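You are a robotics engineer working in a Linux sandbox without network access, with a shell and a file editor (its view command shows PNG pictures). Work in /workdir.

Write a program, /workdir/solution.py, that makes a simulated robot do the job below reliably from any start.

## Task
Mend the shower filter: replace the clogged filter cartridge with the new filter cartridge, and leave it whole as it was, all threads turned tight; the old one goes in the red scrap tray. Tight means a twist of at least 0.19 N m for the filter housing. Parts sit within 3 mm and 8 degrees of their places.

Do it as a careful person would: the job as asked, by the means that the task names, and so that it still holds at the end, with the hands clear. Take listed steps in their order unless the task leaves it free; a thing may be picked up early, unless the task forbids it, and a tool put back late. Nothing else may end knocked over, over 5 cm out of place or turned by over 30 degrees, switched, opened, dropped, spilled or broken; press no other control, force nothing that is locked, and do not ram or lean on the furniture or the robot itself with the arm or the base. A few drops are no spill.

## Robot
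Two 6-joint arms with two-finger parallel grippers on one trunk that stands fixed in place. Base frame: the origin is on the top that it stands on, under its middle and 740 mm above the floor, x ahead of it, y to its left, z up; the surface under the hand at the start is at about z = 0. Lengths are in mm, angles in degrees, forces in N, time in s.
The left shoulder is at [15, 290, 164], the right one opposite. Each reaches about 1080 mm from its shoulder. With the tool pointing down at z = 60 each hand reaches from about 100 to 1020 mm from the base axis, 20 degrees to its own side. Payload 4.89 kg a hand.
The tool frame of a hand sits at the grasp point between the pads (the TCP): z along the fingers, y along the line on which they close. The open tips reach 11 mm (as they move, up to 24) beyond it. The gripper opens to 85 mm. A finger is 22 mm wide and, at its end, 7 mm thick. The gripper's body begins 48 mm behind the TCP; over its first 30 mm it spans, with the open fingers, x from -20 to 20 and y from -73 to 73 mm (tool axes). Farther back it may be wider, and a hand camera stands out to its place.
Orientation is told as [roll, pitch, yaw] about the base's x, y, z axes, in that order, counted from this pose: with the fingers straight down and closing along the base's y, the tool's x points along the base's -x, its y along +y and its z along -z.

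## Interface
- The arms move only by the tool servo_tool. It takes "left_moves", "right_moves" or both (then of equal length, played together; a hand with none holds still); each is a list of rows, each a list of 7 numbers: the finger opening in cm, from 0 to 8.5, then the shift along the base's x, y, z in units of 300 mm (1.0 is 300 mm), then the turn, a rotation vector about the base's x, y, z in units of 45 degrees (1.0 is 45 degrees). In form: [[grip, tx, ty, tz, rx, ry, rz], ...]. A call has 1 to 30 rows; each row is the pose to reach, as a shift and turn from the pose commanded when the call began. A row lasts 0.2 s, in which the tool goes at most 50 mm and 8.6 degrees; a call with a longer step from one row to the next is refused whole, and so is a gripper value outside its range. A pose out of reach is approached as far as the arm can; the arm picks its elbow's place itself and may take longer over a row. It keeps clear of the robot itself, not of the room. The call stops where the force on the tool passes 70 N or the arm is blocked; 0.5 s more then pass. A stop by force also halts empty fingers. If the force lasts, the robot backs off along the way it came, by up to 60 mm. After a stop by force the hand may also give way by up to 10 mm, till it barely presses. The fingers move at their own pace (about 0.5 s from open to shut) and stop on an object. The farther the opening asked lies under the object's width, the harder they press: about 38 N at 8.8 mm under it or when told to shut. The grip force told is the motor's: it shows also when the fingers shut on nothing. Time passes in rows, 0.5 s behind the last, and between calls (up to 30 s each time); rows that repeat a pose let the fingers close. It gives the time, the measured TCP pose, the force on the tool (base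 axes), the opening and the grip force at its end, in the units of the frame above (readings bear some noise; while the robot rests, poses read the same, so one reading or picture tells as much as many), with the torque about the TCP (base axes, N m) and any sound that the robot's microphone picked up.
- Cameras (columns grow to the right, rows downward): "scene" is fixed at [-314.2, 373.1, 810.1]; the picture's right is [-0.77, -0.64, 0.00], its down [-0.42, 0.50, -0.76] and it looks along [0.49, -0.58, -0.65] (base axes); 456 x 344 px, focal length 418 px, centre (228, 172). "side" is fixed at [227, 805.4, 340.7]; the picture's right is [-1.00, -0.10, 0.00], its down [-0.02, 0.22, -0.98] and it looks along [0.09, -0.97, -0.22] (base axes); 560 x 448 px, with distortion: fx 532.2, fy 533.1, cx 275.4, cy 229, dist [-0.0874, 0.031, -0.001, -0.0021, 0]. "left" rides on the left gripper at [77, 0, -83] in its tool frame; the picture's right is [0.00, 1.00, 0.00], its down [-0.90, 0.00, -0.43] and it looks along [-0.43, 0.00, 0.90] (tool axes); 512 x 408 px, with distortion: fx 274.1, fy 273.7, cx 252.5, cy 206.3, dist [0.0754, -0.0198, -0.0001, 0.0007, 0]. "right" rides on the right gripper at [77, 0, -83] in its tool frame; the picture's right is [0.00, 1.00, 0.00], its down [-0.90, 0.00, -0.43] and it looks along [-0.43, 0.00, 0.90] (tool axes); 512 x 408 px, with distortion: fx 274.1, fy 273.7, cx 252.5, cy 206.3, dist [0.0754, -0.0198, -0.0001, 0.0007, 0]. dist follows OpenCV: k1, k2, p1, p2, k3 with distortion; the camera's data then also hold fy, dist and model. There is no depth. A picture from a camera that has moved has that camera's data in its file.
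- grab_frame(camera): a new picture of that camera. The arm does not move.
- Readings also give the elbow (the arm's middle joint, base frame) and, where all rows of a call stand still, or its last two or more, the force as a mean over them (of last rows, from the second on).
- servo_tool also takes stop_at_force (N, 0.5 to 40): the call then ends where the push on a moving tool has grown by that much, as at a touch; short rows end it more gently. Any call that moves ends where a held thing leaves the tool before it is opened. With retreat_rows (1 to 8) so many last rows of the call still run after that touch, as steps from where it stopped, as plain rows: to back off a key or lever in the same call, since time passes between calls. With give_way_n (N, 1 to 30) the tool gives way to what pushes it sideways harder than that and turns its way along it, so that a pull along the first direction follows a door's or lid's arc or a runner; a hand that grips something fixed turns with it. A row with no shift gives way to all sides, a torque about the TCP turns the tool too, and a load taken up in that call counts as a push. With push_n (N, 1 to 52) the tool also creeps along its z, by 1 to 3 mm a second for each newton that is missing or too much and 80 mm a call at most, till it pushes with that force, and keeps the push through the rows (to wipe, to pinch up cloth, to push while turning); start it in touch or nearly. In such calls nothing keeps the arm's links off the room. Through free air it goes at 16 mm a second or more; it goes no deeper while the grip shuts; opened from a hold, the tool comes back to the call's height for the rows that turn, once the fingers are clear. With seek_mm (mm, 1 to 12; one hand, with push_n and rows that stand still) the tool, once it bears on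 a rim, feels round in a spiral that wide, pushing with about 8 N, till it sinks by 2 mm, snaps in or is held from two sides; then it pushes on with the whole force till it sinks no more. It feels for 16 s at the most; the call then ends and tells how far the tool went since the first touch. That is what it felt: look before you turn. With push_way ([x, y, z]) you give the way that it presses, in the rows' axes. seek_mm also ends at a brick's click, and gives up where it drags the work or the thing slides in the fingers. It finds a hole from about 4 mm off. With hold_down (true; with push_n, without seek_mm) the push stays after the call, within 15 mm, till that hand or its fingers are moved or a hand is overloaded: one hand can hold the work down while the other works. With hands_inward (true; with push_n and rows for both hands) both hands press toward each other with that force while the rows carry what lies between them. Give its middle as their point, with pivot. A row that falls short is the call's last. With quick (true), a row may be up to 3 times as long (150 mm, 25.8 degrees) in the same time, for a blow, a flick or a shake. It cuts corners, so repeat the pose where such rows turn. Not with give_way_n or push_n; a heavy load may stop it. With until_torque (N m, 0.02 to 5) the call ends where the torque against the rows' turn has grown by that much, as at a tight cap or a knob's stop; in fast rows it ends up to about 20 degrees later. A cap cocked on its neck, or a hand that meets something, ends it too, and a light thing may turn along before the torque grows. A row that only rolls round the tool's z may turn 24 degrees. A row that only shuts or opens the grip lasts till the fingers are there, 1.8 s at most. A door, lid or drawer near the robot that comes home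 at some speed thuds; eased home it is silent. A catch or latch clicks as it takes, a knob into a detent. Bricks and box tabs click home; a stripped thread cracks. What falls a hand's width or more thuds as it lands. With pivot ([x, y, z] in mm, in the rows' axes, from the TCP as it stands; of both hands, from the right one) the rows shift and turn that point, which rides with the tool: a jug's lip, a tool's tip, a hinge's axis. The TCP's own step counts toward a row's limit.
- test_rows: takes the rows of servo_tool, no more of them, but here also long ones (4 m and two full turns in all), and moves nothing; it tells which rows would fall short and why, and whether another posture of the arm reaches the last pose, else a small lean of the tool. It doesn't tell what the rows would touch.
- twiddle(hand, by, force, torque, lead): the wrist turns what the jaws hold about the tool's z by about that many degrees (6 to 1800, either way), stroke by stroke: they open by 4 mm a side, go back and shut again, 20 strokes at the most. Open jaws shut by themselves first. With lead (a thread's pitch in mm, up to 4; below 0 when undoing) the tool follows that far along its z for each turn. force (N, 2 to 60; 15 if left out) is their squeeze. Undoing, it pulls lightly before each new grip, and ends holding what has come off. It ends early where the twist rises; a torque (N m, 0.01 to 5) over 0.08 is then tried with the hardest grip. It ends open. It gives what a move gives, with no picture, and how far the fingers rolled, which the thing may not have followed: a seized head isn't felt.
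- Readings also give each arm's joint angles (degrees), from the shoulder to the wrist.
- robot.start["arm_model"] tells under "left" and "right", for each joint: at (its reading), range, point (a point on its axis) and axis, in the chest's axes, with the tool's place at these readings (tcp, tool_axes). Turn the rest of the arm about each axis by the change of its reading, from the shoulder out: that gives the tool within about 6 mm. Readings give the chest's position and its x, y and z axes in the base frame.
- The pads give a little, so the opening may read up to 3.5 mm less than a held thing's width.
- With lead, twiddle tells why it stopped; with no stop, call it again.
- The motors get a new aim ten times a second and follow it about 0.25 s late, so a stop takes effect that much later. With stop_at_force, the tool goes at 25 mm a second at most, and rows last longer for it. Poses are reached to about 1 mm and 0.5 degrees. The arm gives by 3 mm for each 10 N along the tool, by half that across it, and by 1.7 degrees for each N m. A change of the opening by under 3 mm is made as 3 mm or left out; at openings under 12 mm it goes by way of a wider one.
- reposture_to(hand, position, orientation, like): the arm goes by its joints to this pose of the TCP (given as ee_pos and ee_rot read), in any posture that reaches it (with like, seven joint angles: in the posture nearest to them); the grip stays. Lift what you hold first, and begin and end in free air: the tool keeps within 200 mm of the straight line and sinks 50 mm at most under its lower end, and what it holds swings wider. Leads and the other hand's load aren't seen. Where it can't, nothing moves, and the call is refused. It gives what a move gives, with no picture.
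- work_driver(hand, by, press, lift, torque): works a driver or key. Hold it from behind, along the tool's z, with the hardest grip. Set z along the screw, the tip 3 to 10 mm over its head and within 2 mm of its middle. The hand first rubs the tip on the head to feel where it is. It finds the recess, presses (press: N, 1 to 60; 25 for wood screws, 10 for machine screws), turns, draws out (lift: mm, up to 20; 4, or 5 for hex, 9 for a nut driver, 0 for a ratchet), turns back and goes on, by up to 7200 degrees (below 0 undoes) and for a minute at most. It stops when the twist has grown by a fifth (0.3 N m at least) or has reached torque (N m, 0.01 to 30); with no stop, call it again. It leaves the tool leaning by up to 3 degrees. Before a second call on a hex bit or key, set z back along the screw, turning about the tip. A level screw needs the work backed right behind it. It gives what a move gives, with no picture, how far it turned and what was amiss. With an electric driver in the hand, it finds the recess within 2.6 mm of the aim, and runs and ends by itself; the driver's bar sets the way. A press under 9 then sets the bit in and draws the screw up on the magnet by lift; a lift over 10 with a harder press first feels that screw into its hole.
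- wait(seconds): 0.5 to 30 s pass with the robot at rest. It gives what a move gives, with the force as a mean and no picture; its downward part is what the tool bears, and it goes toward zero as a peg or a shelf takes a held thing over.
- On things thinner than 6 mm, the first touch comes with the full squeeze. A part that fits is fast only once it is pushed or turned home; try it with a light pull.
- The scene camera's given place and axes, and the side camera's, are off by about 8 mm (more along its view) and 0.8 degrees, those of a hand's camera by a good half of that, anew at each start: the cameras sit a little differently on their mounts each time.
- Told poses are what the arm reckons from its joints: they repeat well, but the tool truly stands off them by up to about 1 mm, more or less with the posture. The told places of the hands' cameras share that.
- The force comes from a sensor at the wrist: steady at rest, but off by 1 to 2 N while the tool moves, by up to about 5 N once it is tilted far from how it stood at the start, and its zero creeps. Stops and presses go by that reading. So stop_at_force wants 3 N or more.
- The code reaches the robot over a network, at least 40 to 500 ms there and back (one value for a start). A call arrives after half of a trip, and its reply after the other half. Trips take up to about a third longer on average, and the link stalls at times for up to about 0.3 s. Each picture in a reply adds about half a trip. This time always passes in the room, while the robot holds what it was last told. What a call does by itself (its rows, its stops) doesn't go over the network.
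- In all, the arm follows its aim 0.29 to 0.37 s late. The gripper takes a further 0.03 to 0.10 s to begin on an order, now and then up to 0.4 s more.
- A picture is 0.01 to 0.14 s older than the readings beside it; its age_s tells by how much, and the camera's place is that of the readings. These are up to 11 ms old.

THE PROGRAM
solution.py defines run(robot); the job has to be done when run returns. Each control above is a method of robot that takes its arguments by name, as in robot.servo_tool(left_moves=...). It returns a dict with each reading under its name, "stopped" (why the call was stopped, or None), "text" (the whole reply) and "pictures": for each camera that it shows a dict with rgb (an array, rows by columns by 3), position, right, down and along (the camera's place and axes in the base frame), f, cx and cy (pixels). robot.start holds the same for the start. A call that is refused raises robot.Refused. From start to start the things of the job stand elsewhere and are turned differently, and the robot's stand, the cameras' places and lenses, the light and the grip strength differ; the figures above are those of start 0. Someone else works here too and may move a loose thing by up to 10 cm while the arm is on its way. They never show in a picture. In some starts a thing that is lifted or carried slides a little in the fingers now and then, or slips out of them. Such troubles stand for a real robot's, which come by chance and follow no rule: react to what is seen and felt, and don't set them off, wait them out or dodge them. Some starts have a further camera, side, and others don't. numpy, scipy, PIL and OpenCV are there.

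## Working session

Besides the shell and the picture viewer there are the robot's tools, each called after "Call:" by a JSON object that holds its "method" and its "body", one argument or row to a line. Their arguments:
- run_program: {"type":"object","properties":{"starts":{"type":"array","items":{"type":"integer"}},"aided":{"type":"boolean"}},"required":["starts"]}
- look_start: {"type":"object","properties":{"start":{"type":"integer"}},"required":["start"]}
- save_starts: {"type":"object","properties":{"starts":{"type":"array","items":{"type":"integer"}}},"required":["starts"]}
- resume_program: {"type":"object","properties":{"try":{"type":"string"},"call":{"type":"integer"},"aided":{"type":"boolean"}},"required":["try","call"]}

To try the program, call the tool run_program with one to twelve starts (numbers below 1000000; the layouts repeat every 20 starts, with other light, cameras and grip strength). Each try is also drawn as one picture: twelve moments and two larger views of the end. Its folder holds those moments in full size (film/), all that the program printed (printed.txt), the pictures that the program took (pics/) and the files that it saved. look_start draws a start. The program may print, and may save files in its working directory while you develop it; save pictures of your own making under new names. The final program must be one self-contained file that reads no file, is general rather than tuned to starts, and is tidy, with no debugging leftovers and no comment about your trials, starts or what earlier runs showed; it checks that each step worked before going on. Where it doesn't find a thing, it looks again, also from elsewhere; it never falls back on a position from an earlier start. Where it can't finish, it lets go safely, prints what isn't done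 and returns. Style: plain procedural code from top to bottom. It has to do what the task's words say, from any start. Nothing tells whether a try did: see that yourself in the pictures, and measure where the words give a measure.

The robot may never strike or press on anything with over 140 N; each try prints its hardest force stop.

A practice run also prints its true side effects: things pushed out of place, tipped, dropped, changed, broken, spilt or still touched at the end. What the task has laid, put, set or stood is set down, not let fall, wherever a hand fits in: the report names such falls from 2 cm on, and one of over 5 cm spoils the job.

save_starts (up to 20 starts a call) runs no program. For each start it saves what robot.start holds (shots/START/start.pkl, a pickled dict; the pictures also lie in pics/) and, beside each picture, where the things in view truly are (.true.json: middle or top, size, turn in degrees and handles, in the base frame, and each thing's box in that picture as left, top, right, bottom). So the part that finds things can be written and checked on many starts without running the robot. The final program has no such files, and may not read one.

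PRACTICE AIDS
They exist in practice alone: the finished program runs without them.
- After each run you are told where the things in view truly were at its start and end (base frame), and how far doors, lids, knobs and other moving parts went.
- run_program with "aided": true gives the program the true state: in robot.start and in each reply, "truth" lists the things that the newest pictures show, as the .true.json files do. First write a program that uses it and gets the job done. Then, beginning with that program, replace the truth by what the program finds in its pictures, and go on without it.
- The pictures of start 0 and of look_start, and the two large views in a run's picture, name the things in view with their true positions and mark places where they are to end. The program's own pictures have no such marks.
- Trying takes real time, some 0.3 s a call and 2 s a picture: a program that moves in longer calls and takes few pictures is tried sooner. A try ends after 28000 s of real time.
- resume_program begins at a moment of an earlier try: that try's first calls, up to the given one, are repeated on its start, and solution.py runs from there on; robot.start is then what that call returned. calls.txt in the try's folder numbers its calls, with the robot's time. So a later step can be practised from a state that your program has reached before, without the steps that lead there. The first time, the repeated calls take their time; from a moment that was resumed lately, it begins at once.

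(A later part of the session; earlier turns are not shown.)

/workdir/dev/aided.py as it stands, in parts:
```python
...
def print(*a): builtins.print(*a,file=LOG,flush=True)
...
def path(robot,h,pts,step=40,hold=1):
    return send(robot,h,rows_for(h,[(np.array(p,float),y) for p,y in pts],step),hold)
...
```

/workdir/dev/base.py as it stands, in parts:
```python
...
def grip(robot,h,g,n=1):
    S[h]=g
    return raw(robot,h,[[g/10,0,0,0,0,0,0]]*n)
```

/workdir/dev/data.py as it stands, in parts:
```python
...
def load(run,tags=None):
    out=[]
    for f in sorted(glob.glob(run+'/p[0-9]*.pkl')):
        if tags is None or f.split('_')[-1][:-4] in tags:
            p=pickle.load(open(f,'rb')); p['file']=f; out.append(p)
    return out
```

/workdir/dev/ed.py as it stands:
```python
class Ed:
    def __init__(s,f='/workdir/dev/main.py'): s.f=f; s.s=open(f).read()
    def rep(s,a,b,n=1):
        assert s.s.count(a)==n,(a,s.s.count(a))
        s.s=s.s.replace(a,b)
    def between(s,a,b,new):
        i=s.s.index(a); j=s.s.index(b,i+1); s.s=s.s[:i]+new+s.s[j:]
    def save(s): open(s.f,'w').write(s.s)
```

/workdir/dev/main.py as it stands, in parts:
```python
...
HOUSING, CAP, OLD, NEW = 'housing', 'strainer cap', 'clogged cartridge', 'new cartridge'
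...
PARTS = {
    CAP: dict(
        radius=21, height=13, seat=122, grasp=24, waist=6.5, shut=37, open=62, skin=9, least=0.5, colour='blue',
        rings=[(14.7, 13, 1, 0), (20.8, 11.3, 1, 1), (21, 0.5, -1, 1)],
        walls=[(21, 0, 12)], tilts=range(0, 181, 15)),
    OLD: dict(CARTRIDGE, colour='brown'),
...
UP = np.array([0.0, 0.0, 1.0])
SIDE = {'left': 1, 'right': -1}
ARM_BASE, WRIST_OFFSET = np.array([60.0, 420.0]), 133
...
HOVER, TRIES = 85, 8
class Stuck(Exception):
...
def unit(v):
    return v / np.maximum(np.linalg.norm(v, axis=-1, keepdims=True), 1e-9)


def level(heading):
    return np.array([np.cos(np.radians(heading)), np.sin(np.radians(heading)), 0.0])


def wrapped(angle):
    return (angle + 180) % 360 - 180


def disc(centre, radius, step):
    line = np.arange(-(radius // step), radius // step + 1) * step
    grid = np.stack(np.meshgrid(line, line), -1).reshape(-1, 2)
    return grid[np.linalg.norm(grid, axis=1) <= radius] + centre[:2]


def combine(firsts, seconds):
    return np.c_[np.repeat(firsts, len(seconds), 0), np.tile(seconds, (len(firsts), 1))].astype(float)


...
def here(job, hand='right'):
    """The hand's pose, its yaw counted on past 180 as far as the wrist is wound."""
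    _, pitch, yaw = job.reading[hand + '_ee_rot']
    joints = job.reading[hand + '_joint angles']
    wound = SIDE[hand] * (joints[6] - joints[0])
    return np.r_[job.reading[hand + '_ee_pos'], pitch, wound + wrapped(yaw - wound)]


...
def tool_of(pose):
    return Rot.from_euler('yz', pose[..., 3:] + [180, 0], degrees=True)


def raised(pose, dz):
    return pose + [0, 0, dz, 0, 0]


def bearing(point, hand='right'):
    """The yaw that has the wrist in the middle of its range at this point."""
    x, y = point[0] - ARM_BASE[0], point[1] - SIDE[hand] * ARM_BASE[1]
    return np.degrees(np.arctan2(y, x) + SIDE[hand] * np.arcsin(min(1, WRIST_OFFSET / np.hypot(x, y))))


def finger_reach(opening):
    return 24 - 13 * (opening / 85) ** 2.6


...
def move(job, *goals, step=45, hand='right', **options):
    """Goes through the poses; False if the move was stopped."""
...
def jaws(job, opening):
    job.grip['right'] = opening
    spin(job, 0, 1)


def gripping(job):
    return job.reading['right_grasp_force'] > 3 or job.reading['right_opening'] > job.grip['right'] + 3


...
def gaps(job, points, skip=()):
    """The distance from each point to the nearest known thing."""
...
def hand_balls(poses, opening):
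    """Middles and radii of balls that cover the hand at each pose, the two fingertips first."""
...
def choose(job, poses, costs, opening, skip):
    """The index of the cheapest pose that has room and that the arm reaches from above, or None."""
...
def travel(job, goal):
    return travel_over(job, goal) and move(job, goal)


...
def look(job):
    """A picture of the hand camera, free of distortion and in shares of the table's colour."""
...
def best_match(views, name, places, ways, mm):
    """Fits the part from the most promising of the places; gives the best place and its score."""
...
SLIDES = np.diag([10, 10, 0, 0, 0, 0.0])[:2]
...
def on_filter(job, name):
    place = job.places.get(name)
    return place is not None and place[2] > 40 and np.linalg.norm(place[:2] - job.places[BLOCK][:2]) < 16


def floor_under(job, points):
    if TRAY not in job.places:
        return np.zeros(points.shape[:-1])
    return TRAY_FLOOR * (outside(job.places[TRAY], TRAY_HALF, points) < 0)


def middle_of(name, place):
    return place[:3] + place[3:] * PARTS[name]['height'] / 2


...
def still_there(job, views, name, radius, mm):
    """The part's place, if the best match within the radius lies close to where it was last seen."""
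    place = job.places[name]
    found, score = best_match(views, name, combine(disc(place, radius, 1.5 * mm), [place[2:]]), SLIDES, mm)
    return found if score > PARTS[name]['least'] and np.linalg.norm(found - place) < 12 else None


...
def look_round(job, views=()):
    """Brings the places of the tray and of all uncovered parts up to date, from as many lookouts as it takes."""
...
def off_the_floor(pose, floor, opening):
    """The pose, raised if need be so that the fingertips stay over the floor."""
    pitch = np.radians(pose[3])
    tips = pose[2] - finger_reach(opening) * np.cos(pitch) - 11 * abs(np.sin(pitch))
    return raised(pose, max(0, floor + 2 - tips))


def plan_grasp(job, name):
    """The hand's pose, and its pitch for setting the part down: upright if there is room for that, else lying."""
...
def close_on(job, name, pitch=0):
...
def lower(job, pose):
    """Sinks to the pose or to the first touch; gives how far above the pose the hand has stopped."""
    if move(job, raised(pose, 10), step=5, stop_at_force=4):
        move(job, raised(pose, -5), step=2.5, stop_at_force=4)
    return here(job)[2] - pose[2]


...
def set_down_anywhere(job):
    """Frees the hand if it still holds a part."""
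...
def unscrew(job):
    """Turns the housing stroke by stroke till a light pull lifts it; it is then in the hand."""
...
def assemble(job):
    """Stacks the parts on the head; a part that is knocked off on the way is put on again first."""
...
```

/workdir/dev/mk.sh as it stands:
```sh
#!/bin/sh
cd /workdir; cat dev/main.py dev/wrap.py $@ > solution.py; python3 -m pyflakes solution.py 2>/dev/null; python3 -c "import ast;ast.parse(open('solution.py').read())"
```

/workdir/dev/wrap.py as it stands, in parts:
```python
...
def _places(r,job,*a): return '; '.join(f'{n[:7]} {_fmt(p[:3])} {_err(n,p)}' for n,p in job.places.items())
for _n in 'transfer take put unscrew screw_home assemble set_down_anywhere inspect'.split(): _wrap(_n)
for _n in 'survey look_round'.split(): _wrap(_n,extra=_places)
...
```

```bash
cd /workdir/dev; cat > /tmp/e.py <<'EOF'
import sys; sys.path.insert(0,'.')
from ed import Ed
e=Ed()
e.between('def hand_balls','def choose','''def hand_balls(poses, opening):
    """Middles and radii of balls that cover the hand at each pose, those of the fingers first."""
    half = opening / 2
    finger = [(6, half + 3.5, 13, 7.5), (-6, half + 3.5, 13, 7.5), (0, half + 6, -6, 13), (0, half / 2 + 32, -35, 18),
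              (0, 52, -63, 22)]
    body = [(0, 0, -95, 45), (85, 0, -93, 32), (0, 0, -160, 45), (0, 0, -215, 50), (0, 0, -280, 90)]
    balls = np.array([(x, side * y, z, r) for x, y, z, r in finger for side in (1, -1)] + body)
    return poses[:, None, :3] + balls[:, :3] @ tool_of(poses).as_matrix().transpose(0, 2, 1), balls[:, 3]


''')
e.rep("(middles[..., 2] - radii)[:, 4:].min(1) + 10)","(middles[..., 2] - radii)[:, 6:].min(1) + 10)")
e.between('def still_there','def covered','''def still_there(job, view, name, mm, within):
    """The part's place, if the best match round about lies within so far of where it was last seen."""
    place = job.places[name]
    found, score = best_match([view], name, combine(disc(place, 35, 1.5 * mm), [place[2:]]), SLIDES, mm)
    return found if score > PARTS[name]['least'] and np.linalg.norm(found - place) < within else None


''')
e.rep("still_there(job, [view], name, 30, 1.5)","still_there(job, view, name, 1.5, 6)")
e.rep("still_there(job, [look(job)], name, 35, 1)","still_there(job, look(job), name, 1, 12)")
e.between('def plan_grasp','        place = still_there(job, look','''def plan_grasp(job, name):
    """The hand's pose and opening, and its pitch for setting the part down, upright if there is room; or None."""
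    part, place = PARTS[name], job.places[name]
    foot, axis = place[:3], place[3:]
    yaws = np.arange(0, 360, 15)
    if np.hypot(*axis[:2]) > 0.1:
        yaws = np.degrees(np.arctan2(axis[1], axis[0])) + np.array([0, 180])
    options = []
    for yaw in bearing(foot) + wrapped(yaws - bearing(foot)):
        lean = np.degrees(np.arctan2(axis @ level(yaw), axis[2]))
        for last_lean, slant in combine(np.c_[[0, 90, -90]], np.c_[[0, 30, -35, 45, 60, 75]]):
            turn = wrapped(lean - last_lean)
            pose = np.r_[foot + part['grasp'] * axis, turn + slant, yaw]
            if slant or abs(lean) > 25:
                pose[:3] = foot + part['waist'] * axis - 12 * tool_of(pose).apply(UP)
            if -36 < pose[3] < 61 and abs(yaw - bearing(foot)) < 176 and (name == CAP or abs(lean - pose[3]) < 140):
                pose = off_the_floor(pose, floor_under(job, foot), 2 * part['radius'])
                options.append(np.r_[pose, slant, abs(slant) + 2 * abs(turn if name == OLD else last_lean)])
    options = np.reshape(options, (-1, 7))
    skip = [name] + [other for other in PARTS if on_filter(job, name) and on_filter(job, other)]
    for opening in (part['open'], 2 * part['radius'] + 8) if len(options) else ():
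        best = choose(job, options[:, :5], options[:, 6], opening, skip)
        if best is not None:
            return options[best, :5], opening, options[best, 5]
    return None


def make_room(job, name):
    """Sets aside the nearest loose part that stands in the way of a grip."""
    middle = middle_of(name, job.places[name])
    loose = {other: np.linalg.norm(middle_of(other, job.places[other]) - middle)
             for other in PARTS if other != name and other in job.places and not on_filter(job, other)}
    for other in sorted(loose, key=loose.get):
        if loose[other] < 130 and plan_grasp(job, other):
            take(job, other)
            return set_down_anywhere(job)
    raise Stuck(f'the hand has no way to grip the {name}')


def take(job, name):
    """Grips the part, looking on the way whether it is still there."""
    if name == HOUSING and on_filter(job, name) and job.places[name][2] < PARTS[name]['seat'] + 3:
        return unscrew(job)
    plan = plan_grasp(job, name)
    if plan is None:
        make_room(job, name)
        return False
    pose, opening, pitch = plan
    jaws(job, opening)
    if not travel(job, raised(pose, HOVER)):
        return False
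    for _ in range(2):
''')
e.rep('''def close_on(job, name, pitch=0):
    jaws(job, PARTS[name]['shut'])
    if not gripping(job):
        jaws(job, PARTS[name]['open'])
''','''def close_on(job, name, pitch=0):
    opening = job.grip['right']
    jaws(job, PARTS[name]['shut'])
    if not gripping(job):
        jaws(job, opening)
''')
e.save()
EOF
python3 /tmp/e.py; cd ..; sed -i "s/^for _n in 'transfer take/for _n in 'make_room transfer take/" dev/wrap.py; sh dev/mk.sh; for s in 58 60 64 65; do grep -n "> look_round" runs/021_start$s/log.txt | tail -1; done; sed -n 1,5p runs/021_start58/calls.txt; cat dev/inj_drop.py
```

```text
150: 319.6 c199   > look_round 
160: 362.0 c231   > look_round 
111: 217.4 c146   > look_round 
113: 256.6 c145   > look_round 
1 5.8 s servo_tool
2 7.1 s servo_tool
3 9.6 s servo_tool
4 10.7 s wait
5 10.8 s grab_frame
import os as _os
_rng=np.random.default_rng(int.from_bytes(_os.urandom(4),'little'))
_DROPS={(HOUSING,_rng.choice([TABLE,FILTER])),(OLD,TRAY),(NEW,FILTER)}
def _drop(job,where):
    n=job.hold.name
    if (n,where) not in _DROPS: return
    _DROPS.remove((n,where))
    for _ in range(20):
        spot=free_spots(job)[_rng.integers(4)]; yaw=bearing(spot)+_rng.uniform(-150,150); pitch=_rng.choice([-30,45])
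        poses=np.array([[*spot[:2],120,pitch,yaw]])
        if choose(job,poses,np.zeros(1),85,[]) is not None: break
    _log('INJECT drop',n,poses[0]); travel(job,poses[0]); g=job.grip['right']; jaws(job,85); move(job,raised(here(job),80)); jaws(job,g)
_BEFORE['put']=_drop
_FLIP=[1]
def _flip(r,job,name,where):
    if name!=CAP or where!=TABLE or not _FLIP: return
    _FLIP.pop(); c=job.places[CAP]; best=None
    ps=np.array([[*c[:2],0,-35,y] for y in bearing(c)+np.arange(-165,166,15)],float)
    ps[:,:3]=c[:3]+6.5*UP-12*tool_of(ps).apply(UP); ps[:,2]=26.3
    for p in _rng.permutation(ps):
        q=np.r_[p[:2],90,80,p[4]]
        if choose(job,p[None],np.zeros(1),62,[CAP]) is not None and choose(job,q[None],np.zeros(1),62,[CAP]) is not None: best=p; break
    _log('INJECT flip',best)
    if best is None: return
    jaws(job,62); travel(job,raised(best,85)); move(job,best,step=8,stop_at_force=8); jaws(job,37); move(job,raised(best,100)); move(job,np.r_[best[:2],126,80,best[4]]); move(job,np.r_[best[:2],75,80,best[4]],step=8,stop_at_force=8)
    jaws(job,70); move(job,raised(here(job),120)); job.places.pop(CAP); look_round(job)
_AFTER['transfer']=_flip
```

```bash
cd /workdir; cat > dev/resume.py <<'EOF'
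"""usage: resume.py RUN PIC [done names by first letter: o n s h] -> dev/inj_resume.py"""
import sys,glob,pickle
run,n=sys.argv[1],int(sys.argv[2]); done=sys.argv[3] if len(sys.argv)>3 else ''
p=pickle.load(open(glob.glob(f'{run}/p{n:02d}_*.pkl')[0],'rb'))
open('/workdir/dev/inj_resume.py','w').write(f'''
def park_left_arm(job): pass
def survey(job):
    _S.job=job; job.reading=job.robot.wait(seconds=0.5); job.grip['right']={round(p['opening'])}
    job.mount=np.array({p['mount'].tolist()}); job.table_colour=np.array({p['table'].tolist()},np.float32)
    job.places={{k:np.array(v) for k,v in { {k:v.tolist() for k,v in p['places'].items()} }.items()}}
    job.done={{dict(o=OLD,n=NEW,s=CAP,h=HOUSING)[c] for c in {done!r}}}
    look_round(job)
    if {'n' in done}: assemble(job); raise Stuck('resumed run done')
''')
EOF
python3 dev/resume.py runs/021_start58 31; sh dev/mk.sh dev/inj_resume.py
```

```text
(no output)
```

Call:
{"method": "resume_program", "body": {
  "try": "021_start58",
  "call": 199,
  "aided": true
}}

```text
start 58: the program ran to its end; ended at 1064 s after 485 calls; force stops 0; side effects: none; picture: runs/022_start58/film.png
truly, at the start (base frame, mm): new filter cartridge middle [450.0, 16.0, 40.0], turned -56.0 degrees; strainer cap middle [355.0, 70.0, 128.0], turned -90.0 degrees; filter housing middle [355.0, 70.0, 110.0], turned -90.0 degrees; clogged filter cartridge middle [355.0, 70.0, 90.0], turned -90.0 degrees; scrap top [189.0, 197.0, 4.0], turned -76.0 degrees; leaflet middle [639.0, 167.0, 133.0], turned -102.0 degrees
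truly, at the end (base frame, mm): new filter cartridge middle [355.0, 71.0, 90.0], turned -56.0 degrees; strainer cap middle [355.0, 71.0, 128.0], turned -90.0 degrees; filter housing middle [355.0, 70.0, 110.0], turned -6.0 degrees; clogged filter cartridge middle [179.0, 196.0, 25.0], turned -89.0 degrees; scrap top [177.0, 201.0, 4.0], turned -81.0 degrees; red scrap tray middle [177.0, 201.0, 15.0], turned -81.0 degrees
The filter is mended and tight, and the clogged cartridge is in the tray.
```

```bash
cd /workdir; python3 dev/resume.py runs/021_start60 36; sh dev/mk.sh dev/inj_resume.py
```

```text
(no output)
```

Call:
{"method": "resume_program", "body": {
  "try": "021_start60",
  "call": 231,
  "aided": true
}}

```text
start 60: the program ran to its end; ended at 693 s after 235 calls; force stops 0; side effects: none; picture: runs/023_start60/film.png
truly, at the start (base frame, mm): new filter cartridge middle [103.0, -122.0, 40.0], turned 71.0 degrees; strainer cap middle [255.0, -80.0, 128.0], turned -90.0 degrees; filter housing middle [255.0, -80.0, 110.0], turned -90.0 degrees; clogged filter cartridge middle [255.0, -80.0, 90.0], turned -90.0 degrees; scrap top [215.0, 130.0, 4.0], turned -80.0 degrees; leaflet middle [447.0, -98.0, 133.0], turned -83.0 degrees
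truly, at the end (base frame, mm): new filter cartridge middle [255.0, -79.0, 90.0], turned 71.0 degrees; strainer cap middle [255.0, -79.0, 128.0], turned 165.0 degrees; filter housing middle [255.0, -80.0, 110.0], turned -40.0 degrees; clogged filter cartridge middle [215.0, 140.0, 25.0], turned 94.0 degrees; scrap top [215.0, 130.0, 4.0], turned -80.0 degrees; red scrap tray middle [215.0, 130.0, 15.0], turned -80.0 degrees; lift rod middle [136.0, 1089.0, 51.0], turned -90.0 degrees; leaflet middle [449.0, -98.0, 133.0], turned -83.0 degrees
The filter is mended and tight, and the clogged cartridge is in the tray.
```

```bash
cd /workdir; python3 dev/resume.py runs/021_start64 23; sh dev/mk.sh dev/inj_resume.py
```

```text
(no output)
```

Call:
{"method": "resume_program", "body": {
  "try": "021_start64",
  "call": 146,
  "aided": true
}}

```text
start 64: the program ran to its end; ended at 402 s after 134 calls; force stops 0; side effects: sf old was dropped, not set down; picture: runs/024_start64/film.png
truly, at the start (base frame, mm): new filter cartridge middle [324.0, 75.0, 40.0], turned -179.0 degrees; strainer cap middle [255.0, 20.0, 128.0], turned -90.0 degrees; filter housing middle [255.0, 20.0, 110.0], turned -90.0 degrees; clogged filter cartridge middle [255.0, 20.0, 90.0], turned -90.0 degrees; scrap top [102.0, 237.0, 4.0], turned -93.0 degrees; leaflet middle [528.0, -33.0, 133.0], turned -97.0 degrees
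truly, at the end (base frame, mm): new filter cartridge middle [324.0, 75.0, 40.0], turned -179.0 degrees; strainer cap middle [140.0, -90.0, 6.0], turned -69.0 degrees; filter housing middle [260.0, -133.0, 48.0], turned 30.0 degrees; clogged filter cartridge middle [196.0, 163.0, 21.0], turned -170.0 degrees; scrap top [102.0, 237.0, 4.0], turned -93.0 degrees; red scrap tray middle [102.0, 237.0, 15.0], turned -93.0 degrees
Stopped: the hand has no way to grip the clogged cartridge. Not done: put the clogged cartridge in the tray; fit the new cartridge, the cap and the housing.
```

```bash
cd /workdir; python3 dev/resume.py runs/021_start65 24; sh dev/mk.sh dev/inj_resume.py
```

```text
(no output)
```

Call:
{"method": "resume_program", "body": {
  "try": "021_start65",
  "call": 145,
  "aided": true
}}

```text
start 65: the program ran to its end; ended at 427 s after 96 calls; force stops 0; side effects: sf old was dropped, not set down; picture: runs/025_start65/film.png
truly, at the start (base frame, mm): new filter cartridge middle [263.0, -197.0, 40.0], turned -101.0 degrees; strainer cap middle [355.0, 20.0, 128.0], turned -90.0 degrees; filter housing middle [355.0, 20.0, 110.0], turned -90.0 degrees; clogged filter cartridge middle [355.0, 20.0, 90.0], turned -90.0 degrees; scrap top [211.0, 188.0, 4.0], turned -54.0 degrees; leaflet middle [600.0, -66.0, 133.0], turned -83.0 degrees
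truly, at the end (base frame, mm): new filter cartridge middle [263.0, -197.0, 40.0], turned -101.0 degrees; strainer cap middle [351.0, -135.0, 6.0], turned -105.0 degrees; filter housing middle [379.0, 180.0, 48.0], turned 62.0 degrees; clogged filter cartridge middle [278.0, 17.0, 21.0], turned -4.0 degrees; scrap top [211.0, 188.0, 4.0], turned -54.0 degrees; red scrap tray middle [211.0, 188.0, 15.0], turned -54.0 degrees
Stopped: the hand has no way to grip the clogged cartridge. Not done: put the clogged cartridge in the tray; fit the new cartridge, the cap and the housing.
```

```bash
cd /workdir; python3 dev/sum.py 'runs/022*' 'runs/023*' 'runs/024*' 'runs/025*'; for r in 024_start64 025_start65; do echo == $r; grep -v "best_match\|pic " runs/$r/log.txt | cut -c1-420; done
```

```text
runs/022_start58 1063.5 s: search clogged 0.71 err [-0.7 0.2 -2.8] tilt 91/90 | search clogged 0.80 err [-1. -0.1 -0.8] tilt 90/90 | T:clo | T:hou |  417.2 c66 < take -> False cpu 2.2 | T:clo | lie [45. 12.9 88.3] err [-1.6 0.4 -1.7] 88/88 |  469.5 c104 < inspect -> False  |  469.5 c104 < put -> False cpu 1.2 | search clogged 0.78 err [-1.4 0.5 -0.5] tilt 89/90 | search clogged 0.82 err [-1.3 0.3 -0.3] tilt 89/90 | T:clo | lie [-46. 13.1 -89.7] err [-1.5 -0.3 -0.3] 90/90 | T:new |  599.5 c192 SOUND ['heard: thud'] |  600.0 c193 STOP servo_tool {} stopped in row 1 (right hand): the held thing left the tool; the commanded pose is now the measured one [448.4, 16.3, 189.5] [0.2, -0.1, -0 |  600.0 c193 < put -> False  | search new 0.78 err [ 0.2 3.5 -0.6] tilt 7/0 | search new 0.95 err [1.4 0.7 1. ] tilt 4/0 | T:new | T:str | high 6.29 | T:hou |  769.7 c318 < take -> False  | search housing 0.57 err [ 0.7 -1.1 -2.6] tilt 1/0 | search housing 0.77 err [-0.9 -0.3 0.8] tilt 0/0 | T:hou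 |  859.2 c368 STOP servo_tool {} stopped in row 7 (right hand): the held thing left the tool; the commanded pose is now the measured one [386.1, 261.7, 185.8] [-0.1, -0.2,  |  859.2 c368 < put -> False  | search housing 0.57 err [-1.9 -0.4 -2.4] tilt 2/0 | search housing 0.76 err [-0.4 0.2 0.5] tilt 1/0 | T:hou | tq -0.22

runs/023_start60 692.8 s: search clogged 0.72 err [ 0.4 1. -2.7] tilt 90/90 | search clogged 0.83 err [ 0.5 0.7 -0.9] tilt 90/90 | search housing 0.68 err [ 0.2 0.6 -2.2] tilt 1/0 | T:clo | lie [-45.2 11.1 -89.9] err [ 0.3 0.2 -1.4] 90/90 | T:new | T:str | T:hou | tq -0.23

runs/024_start64 402.3 s: search clogged 0.75 err [-0.3 0.4 -1. ] tilt 89/90 | search clogged 0.83 err [-0.2 0.3 -0.7] tilt 90/90 | T:clo | slant 45.00 |  293.6 c45 STOP servo_tool {'stop_at_force': 8} stopped in row 10 (right hand): the arm was blocked (forearm on something outside); the commanded pose is now [198.2, 162. |  293.6 c45 < take -> False  | T:clo | T:str |  339.6 c84 < take -> False cpu 1.5 | T:clo | slant 45.00 |  363.6 c103 STOP servo_tool {'stop_at_force': 8} stopped in row 11 (right hand): the arm was blocked (forearm on something outside); the commanded pose is now [198.7, 162 |  363.6 c103 < take -> False  | T:clo | slant 45.00 |  387.8 c122 STOP servo_tool {'stop_at_force': 8} stopped in row 11 (right hand): the arm was blocked (forearm on something outside); the commanded pose is now [198.5, 161 |  387.8 c122 < take -> False  | T:clo

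runs/025_start65 427.1 s: search clogged 0.55 err [-1.7 0.6 -1.9] tilt 91/90 | search clogged 0.76 err [-1.2 0.1 -0.1] tilt 90/90 | search housing 0.75 err [-1. -0.6 -0.3] tilt 1/0 | T:clo | T:hou |  379.4 c65 < take -> False cpu 2.1 | T:clo | slant 30.00 |  409.4 c84 STOP servo_tool {'stop_at_force': 8} stopped in row 10 (right hand): the force on the tool changed by as much as was asked; the commanded pose now [276.7, 4.4, |  409.4 c84 < take -> False  | T:clo

== 024_start64
 218.4 c1   > look_round 
 231.3 c11    = find_flat 2v scrap tray [105.  237.5  86. ] 115 arr(9,) -> [105.  237.5  86. ]  
 240.2 c16    = loose_match 3v clogged cartridge arr(11886, 6) -> ([202.94 124.05  19.13  -0.18   0.98   0.02], 0.75) err [-0.3  0.4 -1. ] tilt 89/90 cpu 5.7
 271.0 c36    = loose_match 4v clogged cartridge arr(33563, 6) -> ([202.93 123.9   20.31  -0.18   0.98  -0.  ], 0.83) err [-0.2  0.3 -0.7] tilt 90/90 cpu 11.1
 271.0 c36  < look_round  -> None filter  [254.8  20.5  -0. ] ; leaflet [431.5 -17.5  -8. ] ; scrap t [105.  237.5  86. ] ; new car [322.9  75.2   0. ] err [-1.1  0.2  0. ] tilt 0/0; housing [ 259.3 -134.2    0. ] err [-0.7  0.8  0. ] tilt 0/0; straine [260.1 180.    0. ] err [-0.9 -0.   0.5] tilt 0/0; clogged [202.9 123.9  20.3] err [-0.2  0.3 -0.7] tilt 90/90 cpu 20.6
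 271.0 c36  > transfer  housing table
 271.0 c36  < transfer  -> None  
 271.0 c36  > transfer  strainer cap table
 271.0 c36  < transfer  -> None  
 271.0 c36  > transfer  clogged cartridge scrap tray
 271.0 c36    > take  clogged cartridge
 271.0 c37      = plan_grasp  clogged cartridge -> ([196.2 160.8  28.8  45.  -79.7], 50, 45.00)  
 293.6 c45      STOP servo_tool {'stop_at_force': 8} stopped in row 10 (right hand): the arm was blocked (forearm on something outside); the commanded pose is now  [198.2, 162.1, 56.4] [2.1, -2.5, 0.7] [0.21, 0.23, 0.18]
 293.6 c45    < take  -> False  
 293.6 c45    > look_round 
 304.9 c55      = find_flat 2v scrap tray [105.  237.5  86. ] 115 arr(9,) -> [105.  237.5  86. ]  
 304.9 c55    < look_round  -> None filter  [254.8  20.5  -0. ] ; leaflet [431.5 -17.5  -8. ] ; scrap t [105.  237.5  86. ] ; new car [322.9  75.2   0. ] err [-1.1  0.2  0. ] tilt 0/0; housing [ 259.3 -134.2    0. ] err [-0.7 -0.2  0. ] tilt 0/0; straine [260.1 180.    0. ] err [-0.9 -0.   0.5] tilt 0/0; clogged [203.1 124.5  20.3] err [-0.1  0.9 -0.7] tilt 90/90 
 304.9 c55    > take  clogged cartridge
 304.9 c55      = plan_grasp  clogged cartridge -> None  
 304.9 c55      > make_room  clogged cartridge
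 304.9 c56        = plan_grasp  strainer cap -> ([260.1 180.   24.    0.   15. ], 62, 0.00)  
 304.9 c56        > take  strainer cap
 304.9 c57          = plan_grasp  strainer cap -> ([260.1 180.   24.    0.   15. ], 62, 0.00)  
 319.6 c69          = close_on  strainer cap 0.00 -> True at [260.5 180.2  24.1  -0.1  15.1] op 40.5 gf 8.2 F [0.1, -0.4, 0.9] M 0.03 
 319.6 c69        < take  -> True  
 319.6 c69        > set_down_anywhere 
 319.6 c69          > put  table
 319.6 c70            = plan_put  table -> ([140. -90.   0.], 30.10)  
 325.4 c74            = check_lie  view -> None [ 0.1 24.1  0.1]err [-0.8 -0.5  0.7] tilt 0/0 pitch 0.0 
 334.8 c78            STOP servo_tool {'stop_at_force': 4} stopped in row 7 (right hand): the force on the tool changed by as much as was asked; the commanded pose now l [139.8, -90.1, 24.1] [-0.2, -0.6, -0.2] [0.09, -0.02, 0.02]
 334.8 c78            = lower  [140.1 -89.9  24.1   0.   30.1] -> -0.04 at [139.8 -90.1  24.1  -0.2  30.1] op 40.5 gf 8.1 F [-0.2, -0.6, -0.2] M 0.02 
 335.8 c79            = open_up  -> None at [139.8 -90.1  24.1  -0.2  30.1] op 61.5 gf 0.1 F [-0.2, -0.5, -0.3] M 0.02 
 335.8 c79            > inspect  strainer cap table
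 339.6 c84            < inspect  -> True  
 339.6 c84          < put  -> True  
 339.6 c84        < set_down_anywhere  -> None  
 339.6 c84      < make_room  -> None  cpu 1.5
 339.6 c84    < take  -> False  cpu 1.5
 339.6 c84    > look_round 
 350.4 c94      = find_flat 2v scrap tray [105.  237.5  86. ] 115 arr(9,) -> [105.  237.5  85. ]  
 350.4 c94    < look_round  -> None filter  [254.8  20.5  -0. ] ; leaflet [431.5 -17.5  -8. ] ; scrap t [105.  237.5  85. ] ; new car [322.9  75.2   0. ] err [-1.1  0.2  0. ] tilt 0/0; housing [ 259.3 -134.2    0. ] err [-0.7 -0.2  0. ] tilt 0/0; clogged [203.1 124.5  20.3] err [-0.1  0.9 -0.7] tilt 90/90; straine [140.1 -89.4   0. ] err [0.1 0.6 0.5] tilt 0/0 
 350.4 c94    > take  clogged cartridge
 350.4 c95      = plan_grasp  clogged cartridge -> ([196.4 161.4  28.8  45.  -79.7], 50, 45.00)  
 363.6 c103     STOP servo_tool {'stop_at_force': 8} stopped in row 11 (right hand): the arm was blocked (forearm on something outside); the commanded pose is now  [198.7, 162.0, 56.8] [2.7, -2.0, 0.6] [0.15, 0.3, 0.24]
 363.6 c103   < take  -> False  
 363.6 c103   > look_round 
 375.0 c113     = find_flat 2v scrap tray [105.  237.5  85. ] 115 arr(9,) -> [105.  237.5  86. ]  
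 375.0 c113   < look_round  -> None filter  [254.8  20.5  -0. ] ; leaflet [431.5 -17.5  -8. ] ; scrap t [105.  237.5  86. ] ; new car [322.9  75.2   0. ] err [-1.1  0.2  0. ] tilt 0/0; housing [ 259.3 -134.2    0. ] err [-0.7 -1.2  0. ] tilt 0/0; clogged [203.1 124.5  20.3] err [-0.   0.8 -0.7] tilt 90/90; straine [140.1 -89.4   0. ] err [0.1 0.6 0.5] tilt 0/0 cpu 1.0
 375.0 c113   > take  clogged cartridge
 375.0 c114     = plan_grasp  clogged cartridge -> ([196.4 161.4  28.8  45.  -79.7], 50, 45.00)  
 387.8 c122     STOP servo_tool {'stop_at_force': 8} stopped in row 11 (right hand): the arm was blocked (forearm on something outside); the commanded pose is now  [198.5, 161.3, 58.8] [2.0, -2.0, 0.1] [0.22, 0.23, 0.18]
 387.8 c122   < take  -> False  
 387.8 c122   > look_round 
 399.1 c132     = find_flat 2v scrap tray [105.  237.5  86. ] 115 arr(9,) -> [105.  237.5  87. ]  
 399.1 c132   < look_round  -> None filter  [254.8  20.5  -0. ] ; leaflet [431.5 -17.5  -8. ] ; scrap t [105.  237.5  87. ] ; new car [322.9  75.2   0. ] err [-1.1  0.2  0. ] tilt 0/0; housing [ 259.3 -134.2    0. ] err [-0.7 -1.2  0. ] tilt 0/0; clogged [203.  124.4  20.3] err [-0.1  0.8 -0.7] tilt 90/90; straine [140.1 -89.4   0. ] err [0.1 0.6 0.5] tilt 0/0 cpu 1.1
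 399.1 c132   > take  clogged cartridge
 399.1 c132     = plan_grasp  clogged cartridge -> None  
 399.1 c132     > make_room  clogged cartridge
 399.1 c132 > set_down_anywhere 
 399.1 c132 < set_down_anywhere  -> None  
 402.3 c134 end
== 025_start65
 257.9 c1   > look_round 
 270.5 c11    = find_flat 2v scrap tray [210. 190. -54.] 115 arr(9,) -> [210. 190. -54.]  
 281.0 c16    = loose_match 3v clogged cartridge arr(10711, 6) -> ([273.64  57.5   19.77  -0.08  -1.    -0.02], 0.55) err [-1.7  0.6 -1.9] tilt 91/90 cpu 4.8
 317.0 c36    = loose_match 4v clogged cartridge arr(33025, 6) -> ([273.93  56.99  21.09  -0.08  -1.    -0.01], 0.76) err [-1.2  0.1 -0.1] tilt 90/90 cpu 10.8
 317.0 c36    = loose_match 3v housing arr(7770, 6) -> ([221.63  15.19  -0.3    0.01   0.     1.  ], 0.75) err [-1.  -0.6 -0.3] tilt 1/0 cpu 7.1
 317.0 c36  < look_round  -> None filter  [354.5  19.4  -0.1] ; leaflet [505. -77.   7.] ; scrap t [210. 190. -54.] ; new car [ 261.9 -197.2    0. ] err [-1.1 -0.2  0. ] tilt 0/0; straine [ 350.5 -135.5    0. ] err [-0.5 -0.5  0.5] tilt 0/0; clogged [273.9  57.   21.1] err [-1.2  0.1 -0.1] tilt 90/90; housing [222.2  15.5   0. ] err [-0.8 -0.5  0. ] tilt 0/0 cpu 28.4
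 317.0 c36  > transfer  housing table
 317.0 c36  < transfer  -> None  
 317.0 c36  > transfer  strainer cap table
 317.0 c36  < transfer  -> None  
 317.0 c36  > transfer  clogged cartridge scrap tray
 317.0 c36    > take  clogged cartridge
 317.0 c36      = plan_grasp  clogged cartridge -> None  
 317.0 c36      > make_room  clogged cartridge
 317.0 c37        = plan_grasp  housing -> ([222.2  15.5  76.    0.    0. ], 76, 0.00)  
 317.0 c37        > take  housing
 317.0 c38          = plan_grasp  housing -> ([222.2  15.5  76.    0.    0. ], 76, 0.00)  
 355.6 c50          = close_on  housing 0.00 -> True at [223.3  15.7  76.3   0.1   0.4] op 55.2 gf 37.2 F [0.0, -0.3, 0.8] M 0.0 
 355.6 c50        < take  -> True  
 355.6 c50        > set_down_anywhere 
 355.6 c50          > put  table
 355.6 c51            = plan_put  table -> ([380. 180.   0.], 0.40)  
 362.1 c55            = check_lie  view -> None [ 0.1 76.3 -0.1]err [ 0.3 -0.  -0.1] tilt 0/1 pitch 0.0 
 373.1 c59            STOP servo_tool {'stop_at_force': 4} stopped in row 7 (right hand): the force on the tool changed by as much as was asked; the commanded pose now l [379.9, 180.4, 76.4] [0.1, -0.3, 0.7] [0.04, 0.02, -0.02]
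 373.1 c59            = lower  [380.2 180.   76.4   0.    0.4] -> 0.05 at [379.9 180.4  76.4   0.1   0.4] op 55.2 gf 37.1 F [0.1, -0.3, 0.7] M -0.02 
 374.4 c60            = open_up  -> None at [379.9 180.4  76.4   0.1   0.4] op 76.4 gf 0.1 F [0.1, -0.1, 0.4] M -0.02 
 374.4 c60            > inspect  housing table
 379.4 c65            < inspect  -> True  
 379.4 c65          < put  -> True  cpu 1.2
 379.4 c65        < set_down_anywhere  -> None  cpu 1.2
 379.4 c65      < make_room  -> None  cpu 2.0
 379.4 c65    < take  -> False  cpu 2.1
 379.4 c65    > look_round 
 393.9 c75      = find_flat 2v scrap tray [210. 190. -54.] 115 arr(9,) -> [210. 190. -54.]  
 393.9 c75    < look_round  -> None filter  [354.5  19.4  -0.1] ; leaflet [505. -77.   7.] ; scrap t [210. 190. -54.] ; new car [ 261.9 -197.2    0. ] err [-1.1 -0.2  0. ] tilt 0/0; straine [ 350.5 -135.5    0. ] err [-0.5 -0.5  0.5] tilt 0/0; clogged [273.9  57.   21.1] err [-7.2  0.1 -0.1] tilt 90/90; housing [379.3 179.3   0. ] err [ 0.3 -0.7  0. ] tilt 0/0 cpu 1.3
 393.9 c75    > take  clogged cartridge
 393.9 c76      = plan_grasp  clogged cartridge -> ([269.9   5.1  31.2  30.3 -94.5], 50, 30.00)  
 409.4 c84      STOP servo_tool {'stop_at_force': 8} stopped in row 10 (right hand): the force on the tool changed by as much as was asked; the commanded pose now  [276.7, 4.4, 42.4] [0.8, 0.0, 0.7] [0.07, 0.03, 0.04]
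 409.4 c84    < take  -> False  
 409.4 c84    > look_round 
 423.3 c94      = find_flat 2v scrap tray [210. 190. -54.] 115 arr(9,) -> [210. 190. -54.]  
 423.3 c94    < look_round  -> None filter  [354.5  19.4  -0.1] ; leaflet [505. -77.   7.] ; scrap t [210. 190. -54.] ; new car [ 261.9 -197.2    0. ] err [-1.1 -0.2  0. ] tilt 0/0; straine [ 350.5 -135.5    0. ] err [-0.5 -0.5  0.5] tilt 0/0; clogged [280.6  56.4  21.1] err [-0.5 -0.5 -0.1] tilt 90/90; housing [379.3 179.3   0. ] err [ 0.3 -0.7  0. ] tilt 0/0 
 423.3 c94    > take  clogged cartridge
 423.3 c94      = plan_grasp  clogged cartridge -> None  
 423.3 c94      > make_room  clogged cartridge
 423.3 c94  > set_down_anywhere 
 423.3 c94  < set_down_anywhere  -> None  
 427.1 c96  end
```

View /workdir/runs/025_start65/film.png

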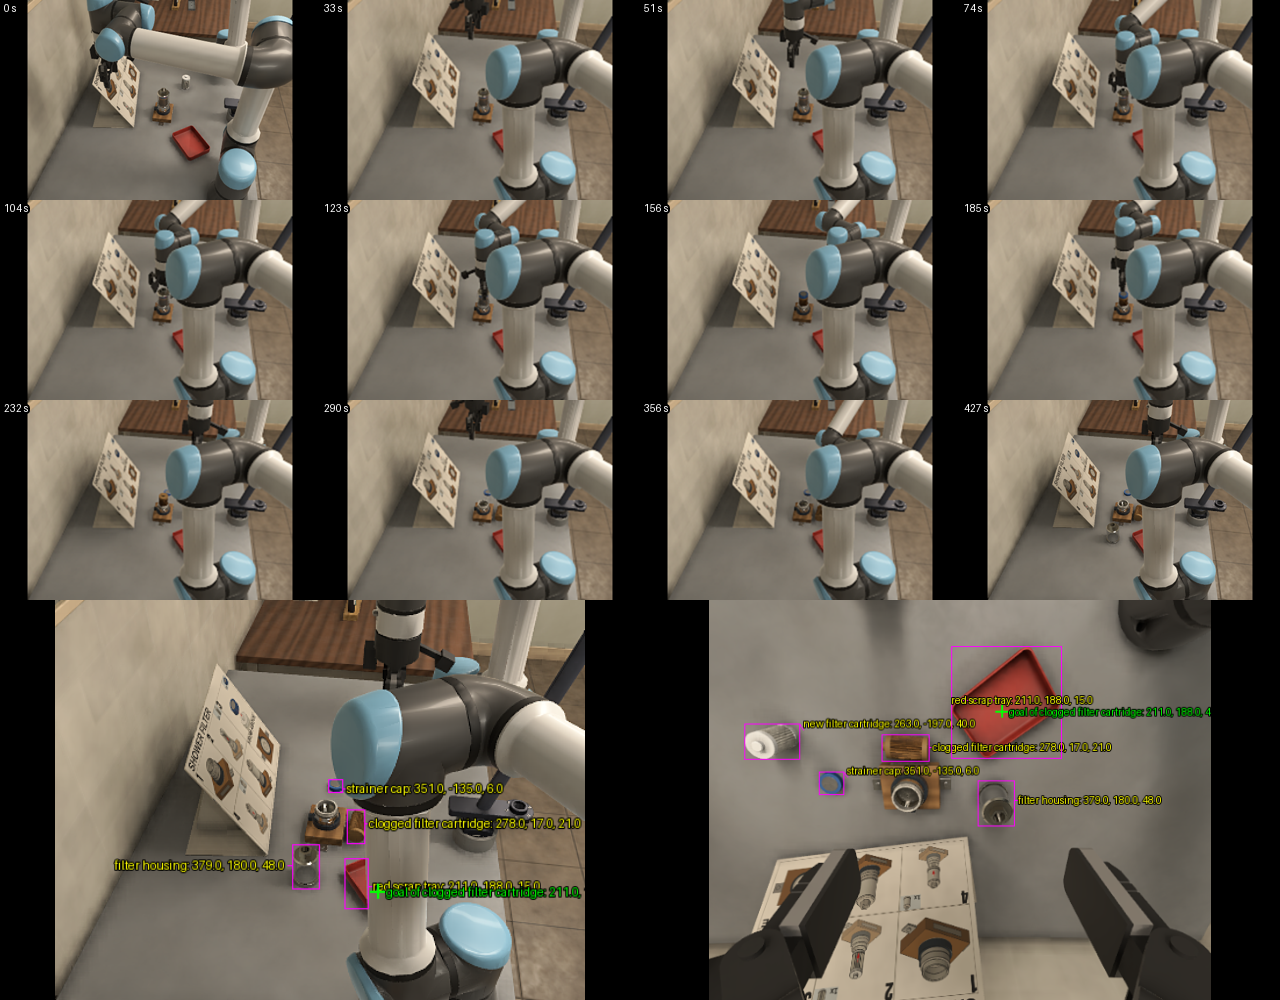

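```bash
cd /workdir; python3 - <<'EOF'
import pickle,numpy as np
s=pickle.load(open('shots/0/start.pkl','rb'))
m=s['arm_model']['right']
print(m if not isinstance(m,dict) else '\n'.join(f'{k}: {v}' for k,v in m.items()))
print(s['right_ee_pos'],s['right_joint angles'])
EOF
python3 - <<'EOF'
import cv2,glob
print(sorted(glob.glob('/workdir/runs/024_start64/film/*')))
EOF
```

```text
at: [-23.75, 5.79, 0.0, 91.93, 97.77, 90.0, -23.75]
range: [[-170.0, 170.0], [-95.0, 112.0], [0.0, 0.0], [2.0, 164.0], [-66.0, 273.0], [-170.0, 170.0], [-175.0, 175.0]]
point: [[60.0, -420.0, 0.0], [115.6, -293.7, 0.0], [115.6, -293.7, 0.0], [102.1, -430.9, 422.9], [457.6, -587.3, 370.2], [508.8, -471.1, 370.2], [600.4, -511.4, 270.3]]
axis: [[0.0, 0.0, 1.0], [0.4028, 0.9153, 0.0], [0.0, 0.0, 0.0], [0.4028, 0.9153, 0.0], [-0.4028, -0.9153, 0.0], [-0.9153, 0.4028, -0.0008], [0.0008, -0.0004, -1.0]]
slides: [False, False, False, False, False, False, False]
tcp: [600.5, -511.5, 128.2]
tool_axes: [[-1.0, 0.0001, -0.0008], [0.0001, 1.0, -0.0004], [0.0008, -0.0004, -1.0]]
[600.8, -511.1, 292.2] [-23.8, 5.8, 0.0, 91.9, 97.8, 90.0, -23.7]
['/workdir/runs/024_start64/film/00_0s.png', '/workdir/runs/024_start64/film/01_19s.png', '/workdir/runs/024_start64/film/02_52s.png', '/workdir/runs/024_start64/film/03_78s.png', '/workdir/runs/024_start64/film/04_101s.png', '/workdir/runs/024_start64/film/05_122s.png', '/workdir/runs/024_start64/film/06_160s.png', '/workdir/runs/024_start64/film/07_191s.png', '/workdir/runs/024_start64/film/08_238s.png', '/workdir/runs/024_start64/film/09_283s.png', '/workdir/runs/024_start64/film/10_350s.png', '/workdir/runs/024_start64/film/11_402s.png']
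```

```bash
cd /workdir/dev; cat > /tmp/e.py <<'EOF'
import sys; sys.path.insert(0,'.')
from ed import Ed
e=Ed()
e.rep("return np.array([np.cos(np.radians(heading)), np.sin(np.radians(heading)), 0.0])","return np.stack([np.cos(np.radians(heading)), np.sin(np.radians(heading)), 0.0 * heading], -1)")
e.rep("""    x, y = point[0] - ARM_BASE[0], point[1] - SIDE[hand] * ARM_BASE[1]
    return np.degrees(np.arctan2(y, x) + SIDE[hand] * np.arcsin(min(1, WRIST_OFFSET / np.hypot(x, y))))""",
"""    x, y = point[..., 0] - ARM_BASE[0], point[..., 1] - SIDE[hand] * ARM_BASE[1]
    return np.degrees(np.arctan2(y, x) + SIDE[hand] * np.arcsin(np.minimum(1, WRIST_OFFSET / np.hypot(x, y))))""")
e.rep('''"""Middles and radii of balls that cover the hand at each pose, those of the fingers first."""''','''"""Middles and radii of balls that cover the fingers, the hand and the forearm's end at each pose."""''')
e.rep('''    return poses[:, None, :3] + balls[:, :3] @ tool_of(poses).as_matrix().transpose(0, 2, 1), balls[:, 3]
''','''    axes = tool_of(poses).as_matrix().transpose(0, 2, 1)
    wrist = poses[:, None, :3] - 242 * axes[:, 2:]
    aside = level(bearing(wrist) - 90)
    forearm = wrist + 100 * unit(np.cross(axes[:, 2:], aside)) + aside * np.c_[[0, 65, 130]]
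    return np.concatenate([poses[:, None, :3] + balls[:, :3] @ axes, forearm], 1), np.r_[balls[:, 3], 62, 62, 62]
''')
e.between('def make_room','def take','''def roll_clear(job, name):
    """Rolls a lying part under the fingertips towards its roomier side; False if it can't be rolled."""
    radius, place = PARTS[name]['radius'], job.places[name]
    middle = middle_of(name, place)
    headings = np.degrees(np.arctan2(place[4], place[3])) + np.array([90, -90])
    room = gaps(job, middle + 40 * level(headings), [name])
    way = np.r_[level(headings[room.argmax()]), 0, 0]
    poses = combine([middle + (radius + finger_reach(30)) * UP],
                    np.c_[[0, 0], bearing(middle) + wrapped(headings - bearing(middle))]) - 8 * way
    best = choose(job, poses, 0, 30, [name]) if abs(place[5]) < 0.5 and room.max() > radius + 5 else None
    if best is None:
        return False
    jaws(job, 30)
    for pose in (poses[best], poses[best] + 16 * way):
        if travel(job, raised(pose, 15)) and abs(lower(job, pose)) < 4:
            move(job, here(job) + 32 * way, step=4, push_n=5)
    return True


def make_room(job, name):
    """Rolls a part that the hand can't get round into the open, or sets its nearest loose neighbour aside."""
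    if roll_clear(job, name):
        return
    middle = middle_of(name, job.places[name])
    loose = {other: np.linalg.norm(middle_of(other, job.places[other]) - middle)
             for other in PARTS if other != name and other in job.places and not on_filter(job, other)}
    for other in sorted(loose, key=loose.get):
        if loose[other] < 130 and plan_grasp(job, other):
            take(job, other)
            set_down_anywhere(job)
            return
    raise Stuck(f'the hand has no way to grip the {name}')


''')
e.save()
EOF
python3 /tmp/e.py; cd ..; sed -i "s/^for _n in 'make_room/for _n in 'roll_clear make_room/" dev/wrap.py; grep -n "bearing(" dev/main.py | cut -c1-170; python3 dev/resume.py runs/021_start64 23; sh dev/mk.sh dev/inj_resume.py
```

```text
107:def bearing(point, hand='right'):
167:    angle = bearing(start, 'left')
226:    aside = level(bearing(wrist) - 90)
293:    for yaw, z in zip(bearing(point) + np.array([135, 45, -45, -135]), heights):
674:    if not reach_round_housing(job, bearing(block) + 30):
715:    for yaw in bearing(foot) + wrapped(yaws - bearing(foot)):
722:            if -36 < pose[3] < 61 and abs(yaw - bearing(foot)) < 176 and (name == CAP or abs(lean - pose[3]) < 140):
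742:                    np.c_[[0, 0], bearing(middle) + wrapped(headings - bearing(middle))]) - 8 * way
869:               for rank, spot in enumerate(spots) for yaw in bearing(spot) + wrapped(yaws - bearing(spot))]
986:    if not reach_round_housing(job, bearing(job.places[BLOCK]) - 150):
1004:    yaw, tight = bearing(job.places[BLOCK]) + 150, False
```

Call:
{"method": "resume_program", "body": {
  "try": "021_start64",
  "call": 146,
  "aided": true
}}

```text
start 64: the program ran to its end; ended at 706 s after 353 calls; force stops 0; side effects: none; picture: runs/026_start64/film.png
truly, at the start (base frame, mm): new filter cartridge middle [324.0, 75.0, 40.0], turned -179.0 degrees; strainer cap middle [255.0, 20.0, 128.0], turned -90.0 degrees; filter housing middle [255.0, 20.0, 110.0], turned -90.0 degrees; clogged filter cartridge middle [255.0, 20.0, 90.0], turned -90.0 degrees; scrap top [102.0, 237.0, 4.0], turned -93.0 degrees; leaflet middle [528.0, -33.0, 133.0], turned -97.0 degrees
truly, at the end (base frame, mm): new filter cartridge middle [254.0, 20.0, 90.0], turned -179.0 degrees; strainer cap middle [255.0, 21.0, 128.0], turned -85.0 degrees; filter housing middle [255.0, 20.0, 110.0], turned 42.0 degrees; clogged filter cartridge middle [105.0, 236.0, 25.0], turned 86.0 degrees; scrap top [102.0, 237.0, 4.0], turned -93.0 degrees
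The filter is mended and tight, and the clogged cartridge is in the tray.
```

```bash
cd /workdir; python3 dev/resume.py runs/021_start65 24; sh dev/mk.sh dev/inj_resume.py
```

```text
(no output)
```

Call:
{"method": "resume_program", "body": {
  "try": "021_start65",
  "call": 145,
  "aided": true
}}

```text
start 65: the program ran to its end; ended at 831 s after 340 calls; force stops 0; side effects: none; picture: runs/027_start65/film.png
truly, at the start (base frame, mm): new filter cartridge middle [263.0, -197.0, 40.0], turned -101.0 degrees; strainer cap middle [355.0, 20.0, 128.0], turned -90.0 degrees; filter housing middle [355.0, 20.0, 110.0], turned -90.0 degrees; clogged filter cartridge middle [355.0, 20.0, 90.0], turned -90.0 degrees; scrap top [211.0, 188.0, 4.0], turned -54.0 degrees; leaflet middle [600.0, -66.0, 133.0], turned -83.0 degrees
truly, at the end (base frame, mm): new filter cartridge middle [355.0, 19.0, 90.0], turned -101.0 degrees; strainer cap middle [355.0, 19.0, 128.0], turned -105.0 degrees; filter housing middle [355.0, 20.0, 110.0], turned 70.0 degrees; clogged filter cartridge middle [209.0, 189.0, 25.0], turned 130.0 degrees; scrap top [211.0, 188.0, 4.0], turned -54.0 degrees; red scrap tray middle [211.0, 188.0, 15.0], turned -54.0 degrees
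The filter is mended and tight, and the clogged cartridge is in the tray.
```

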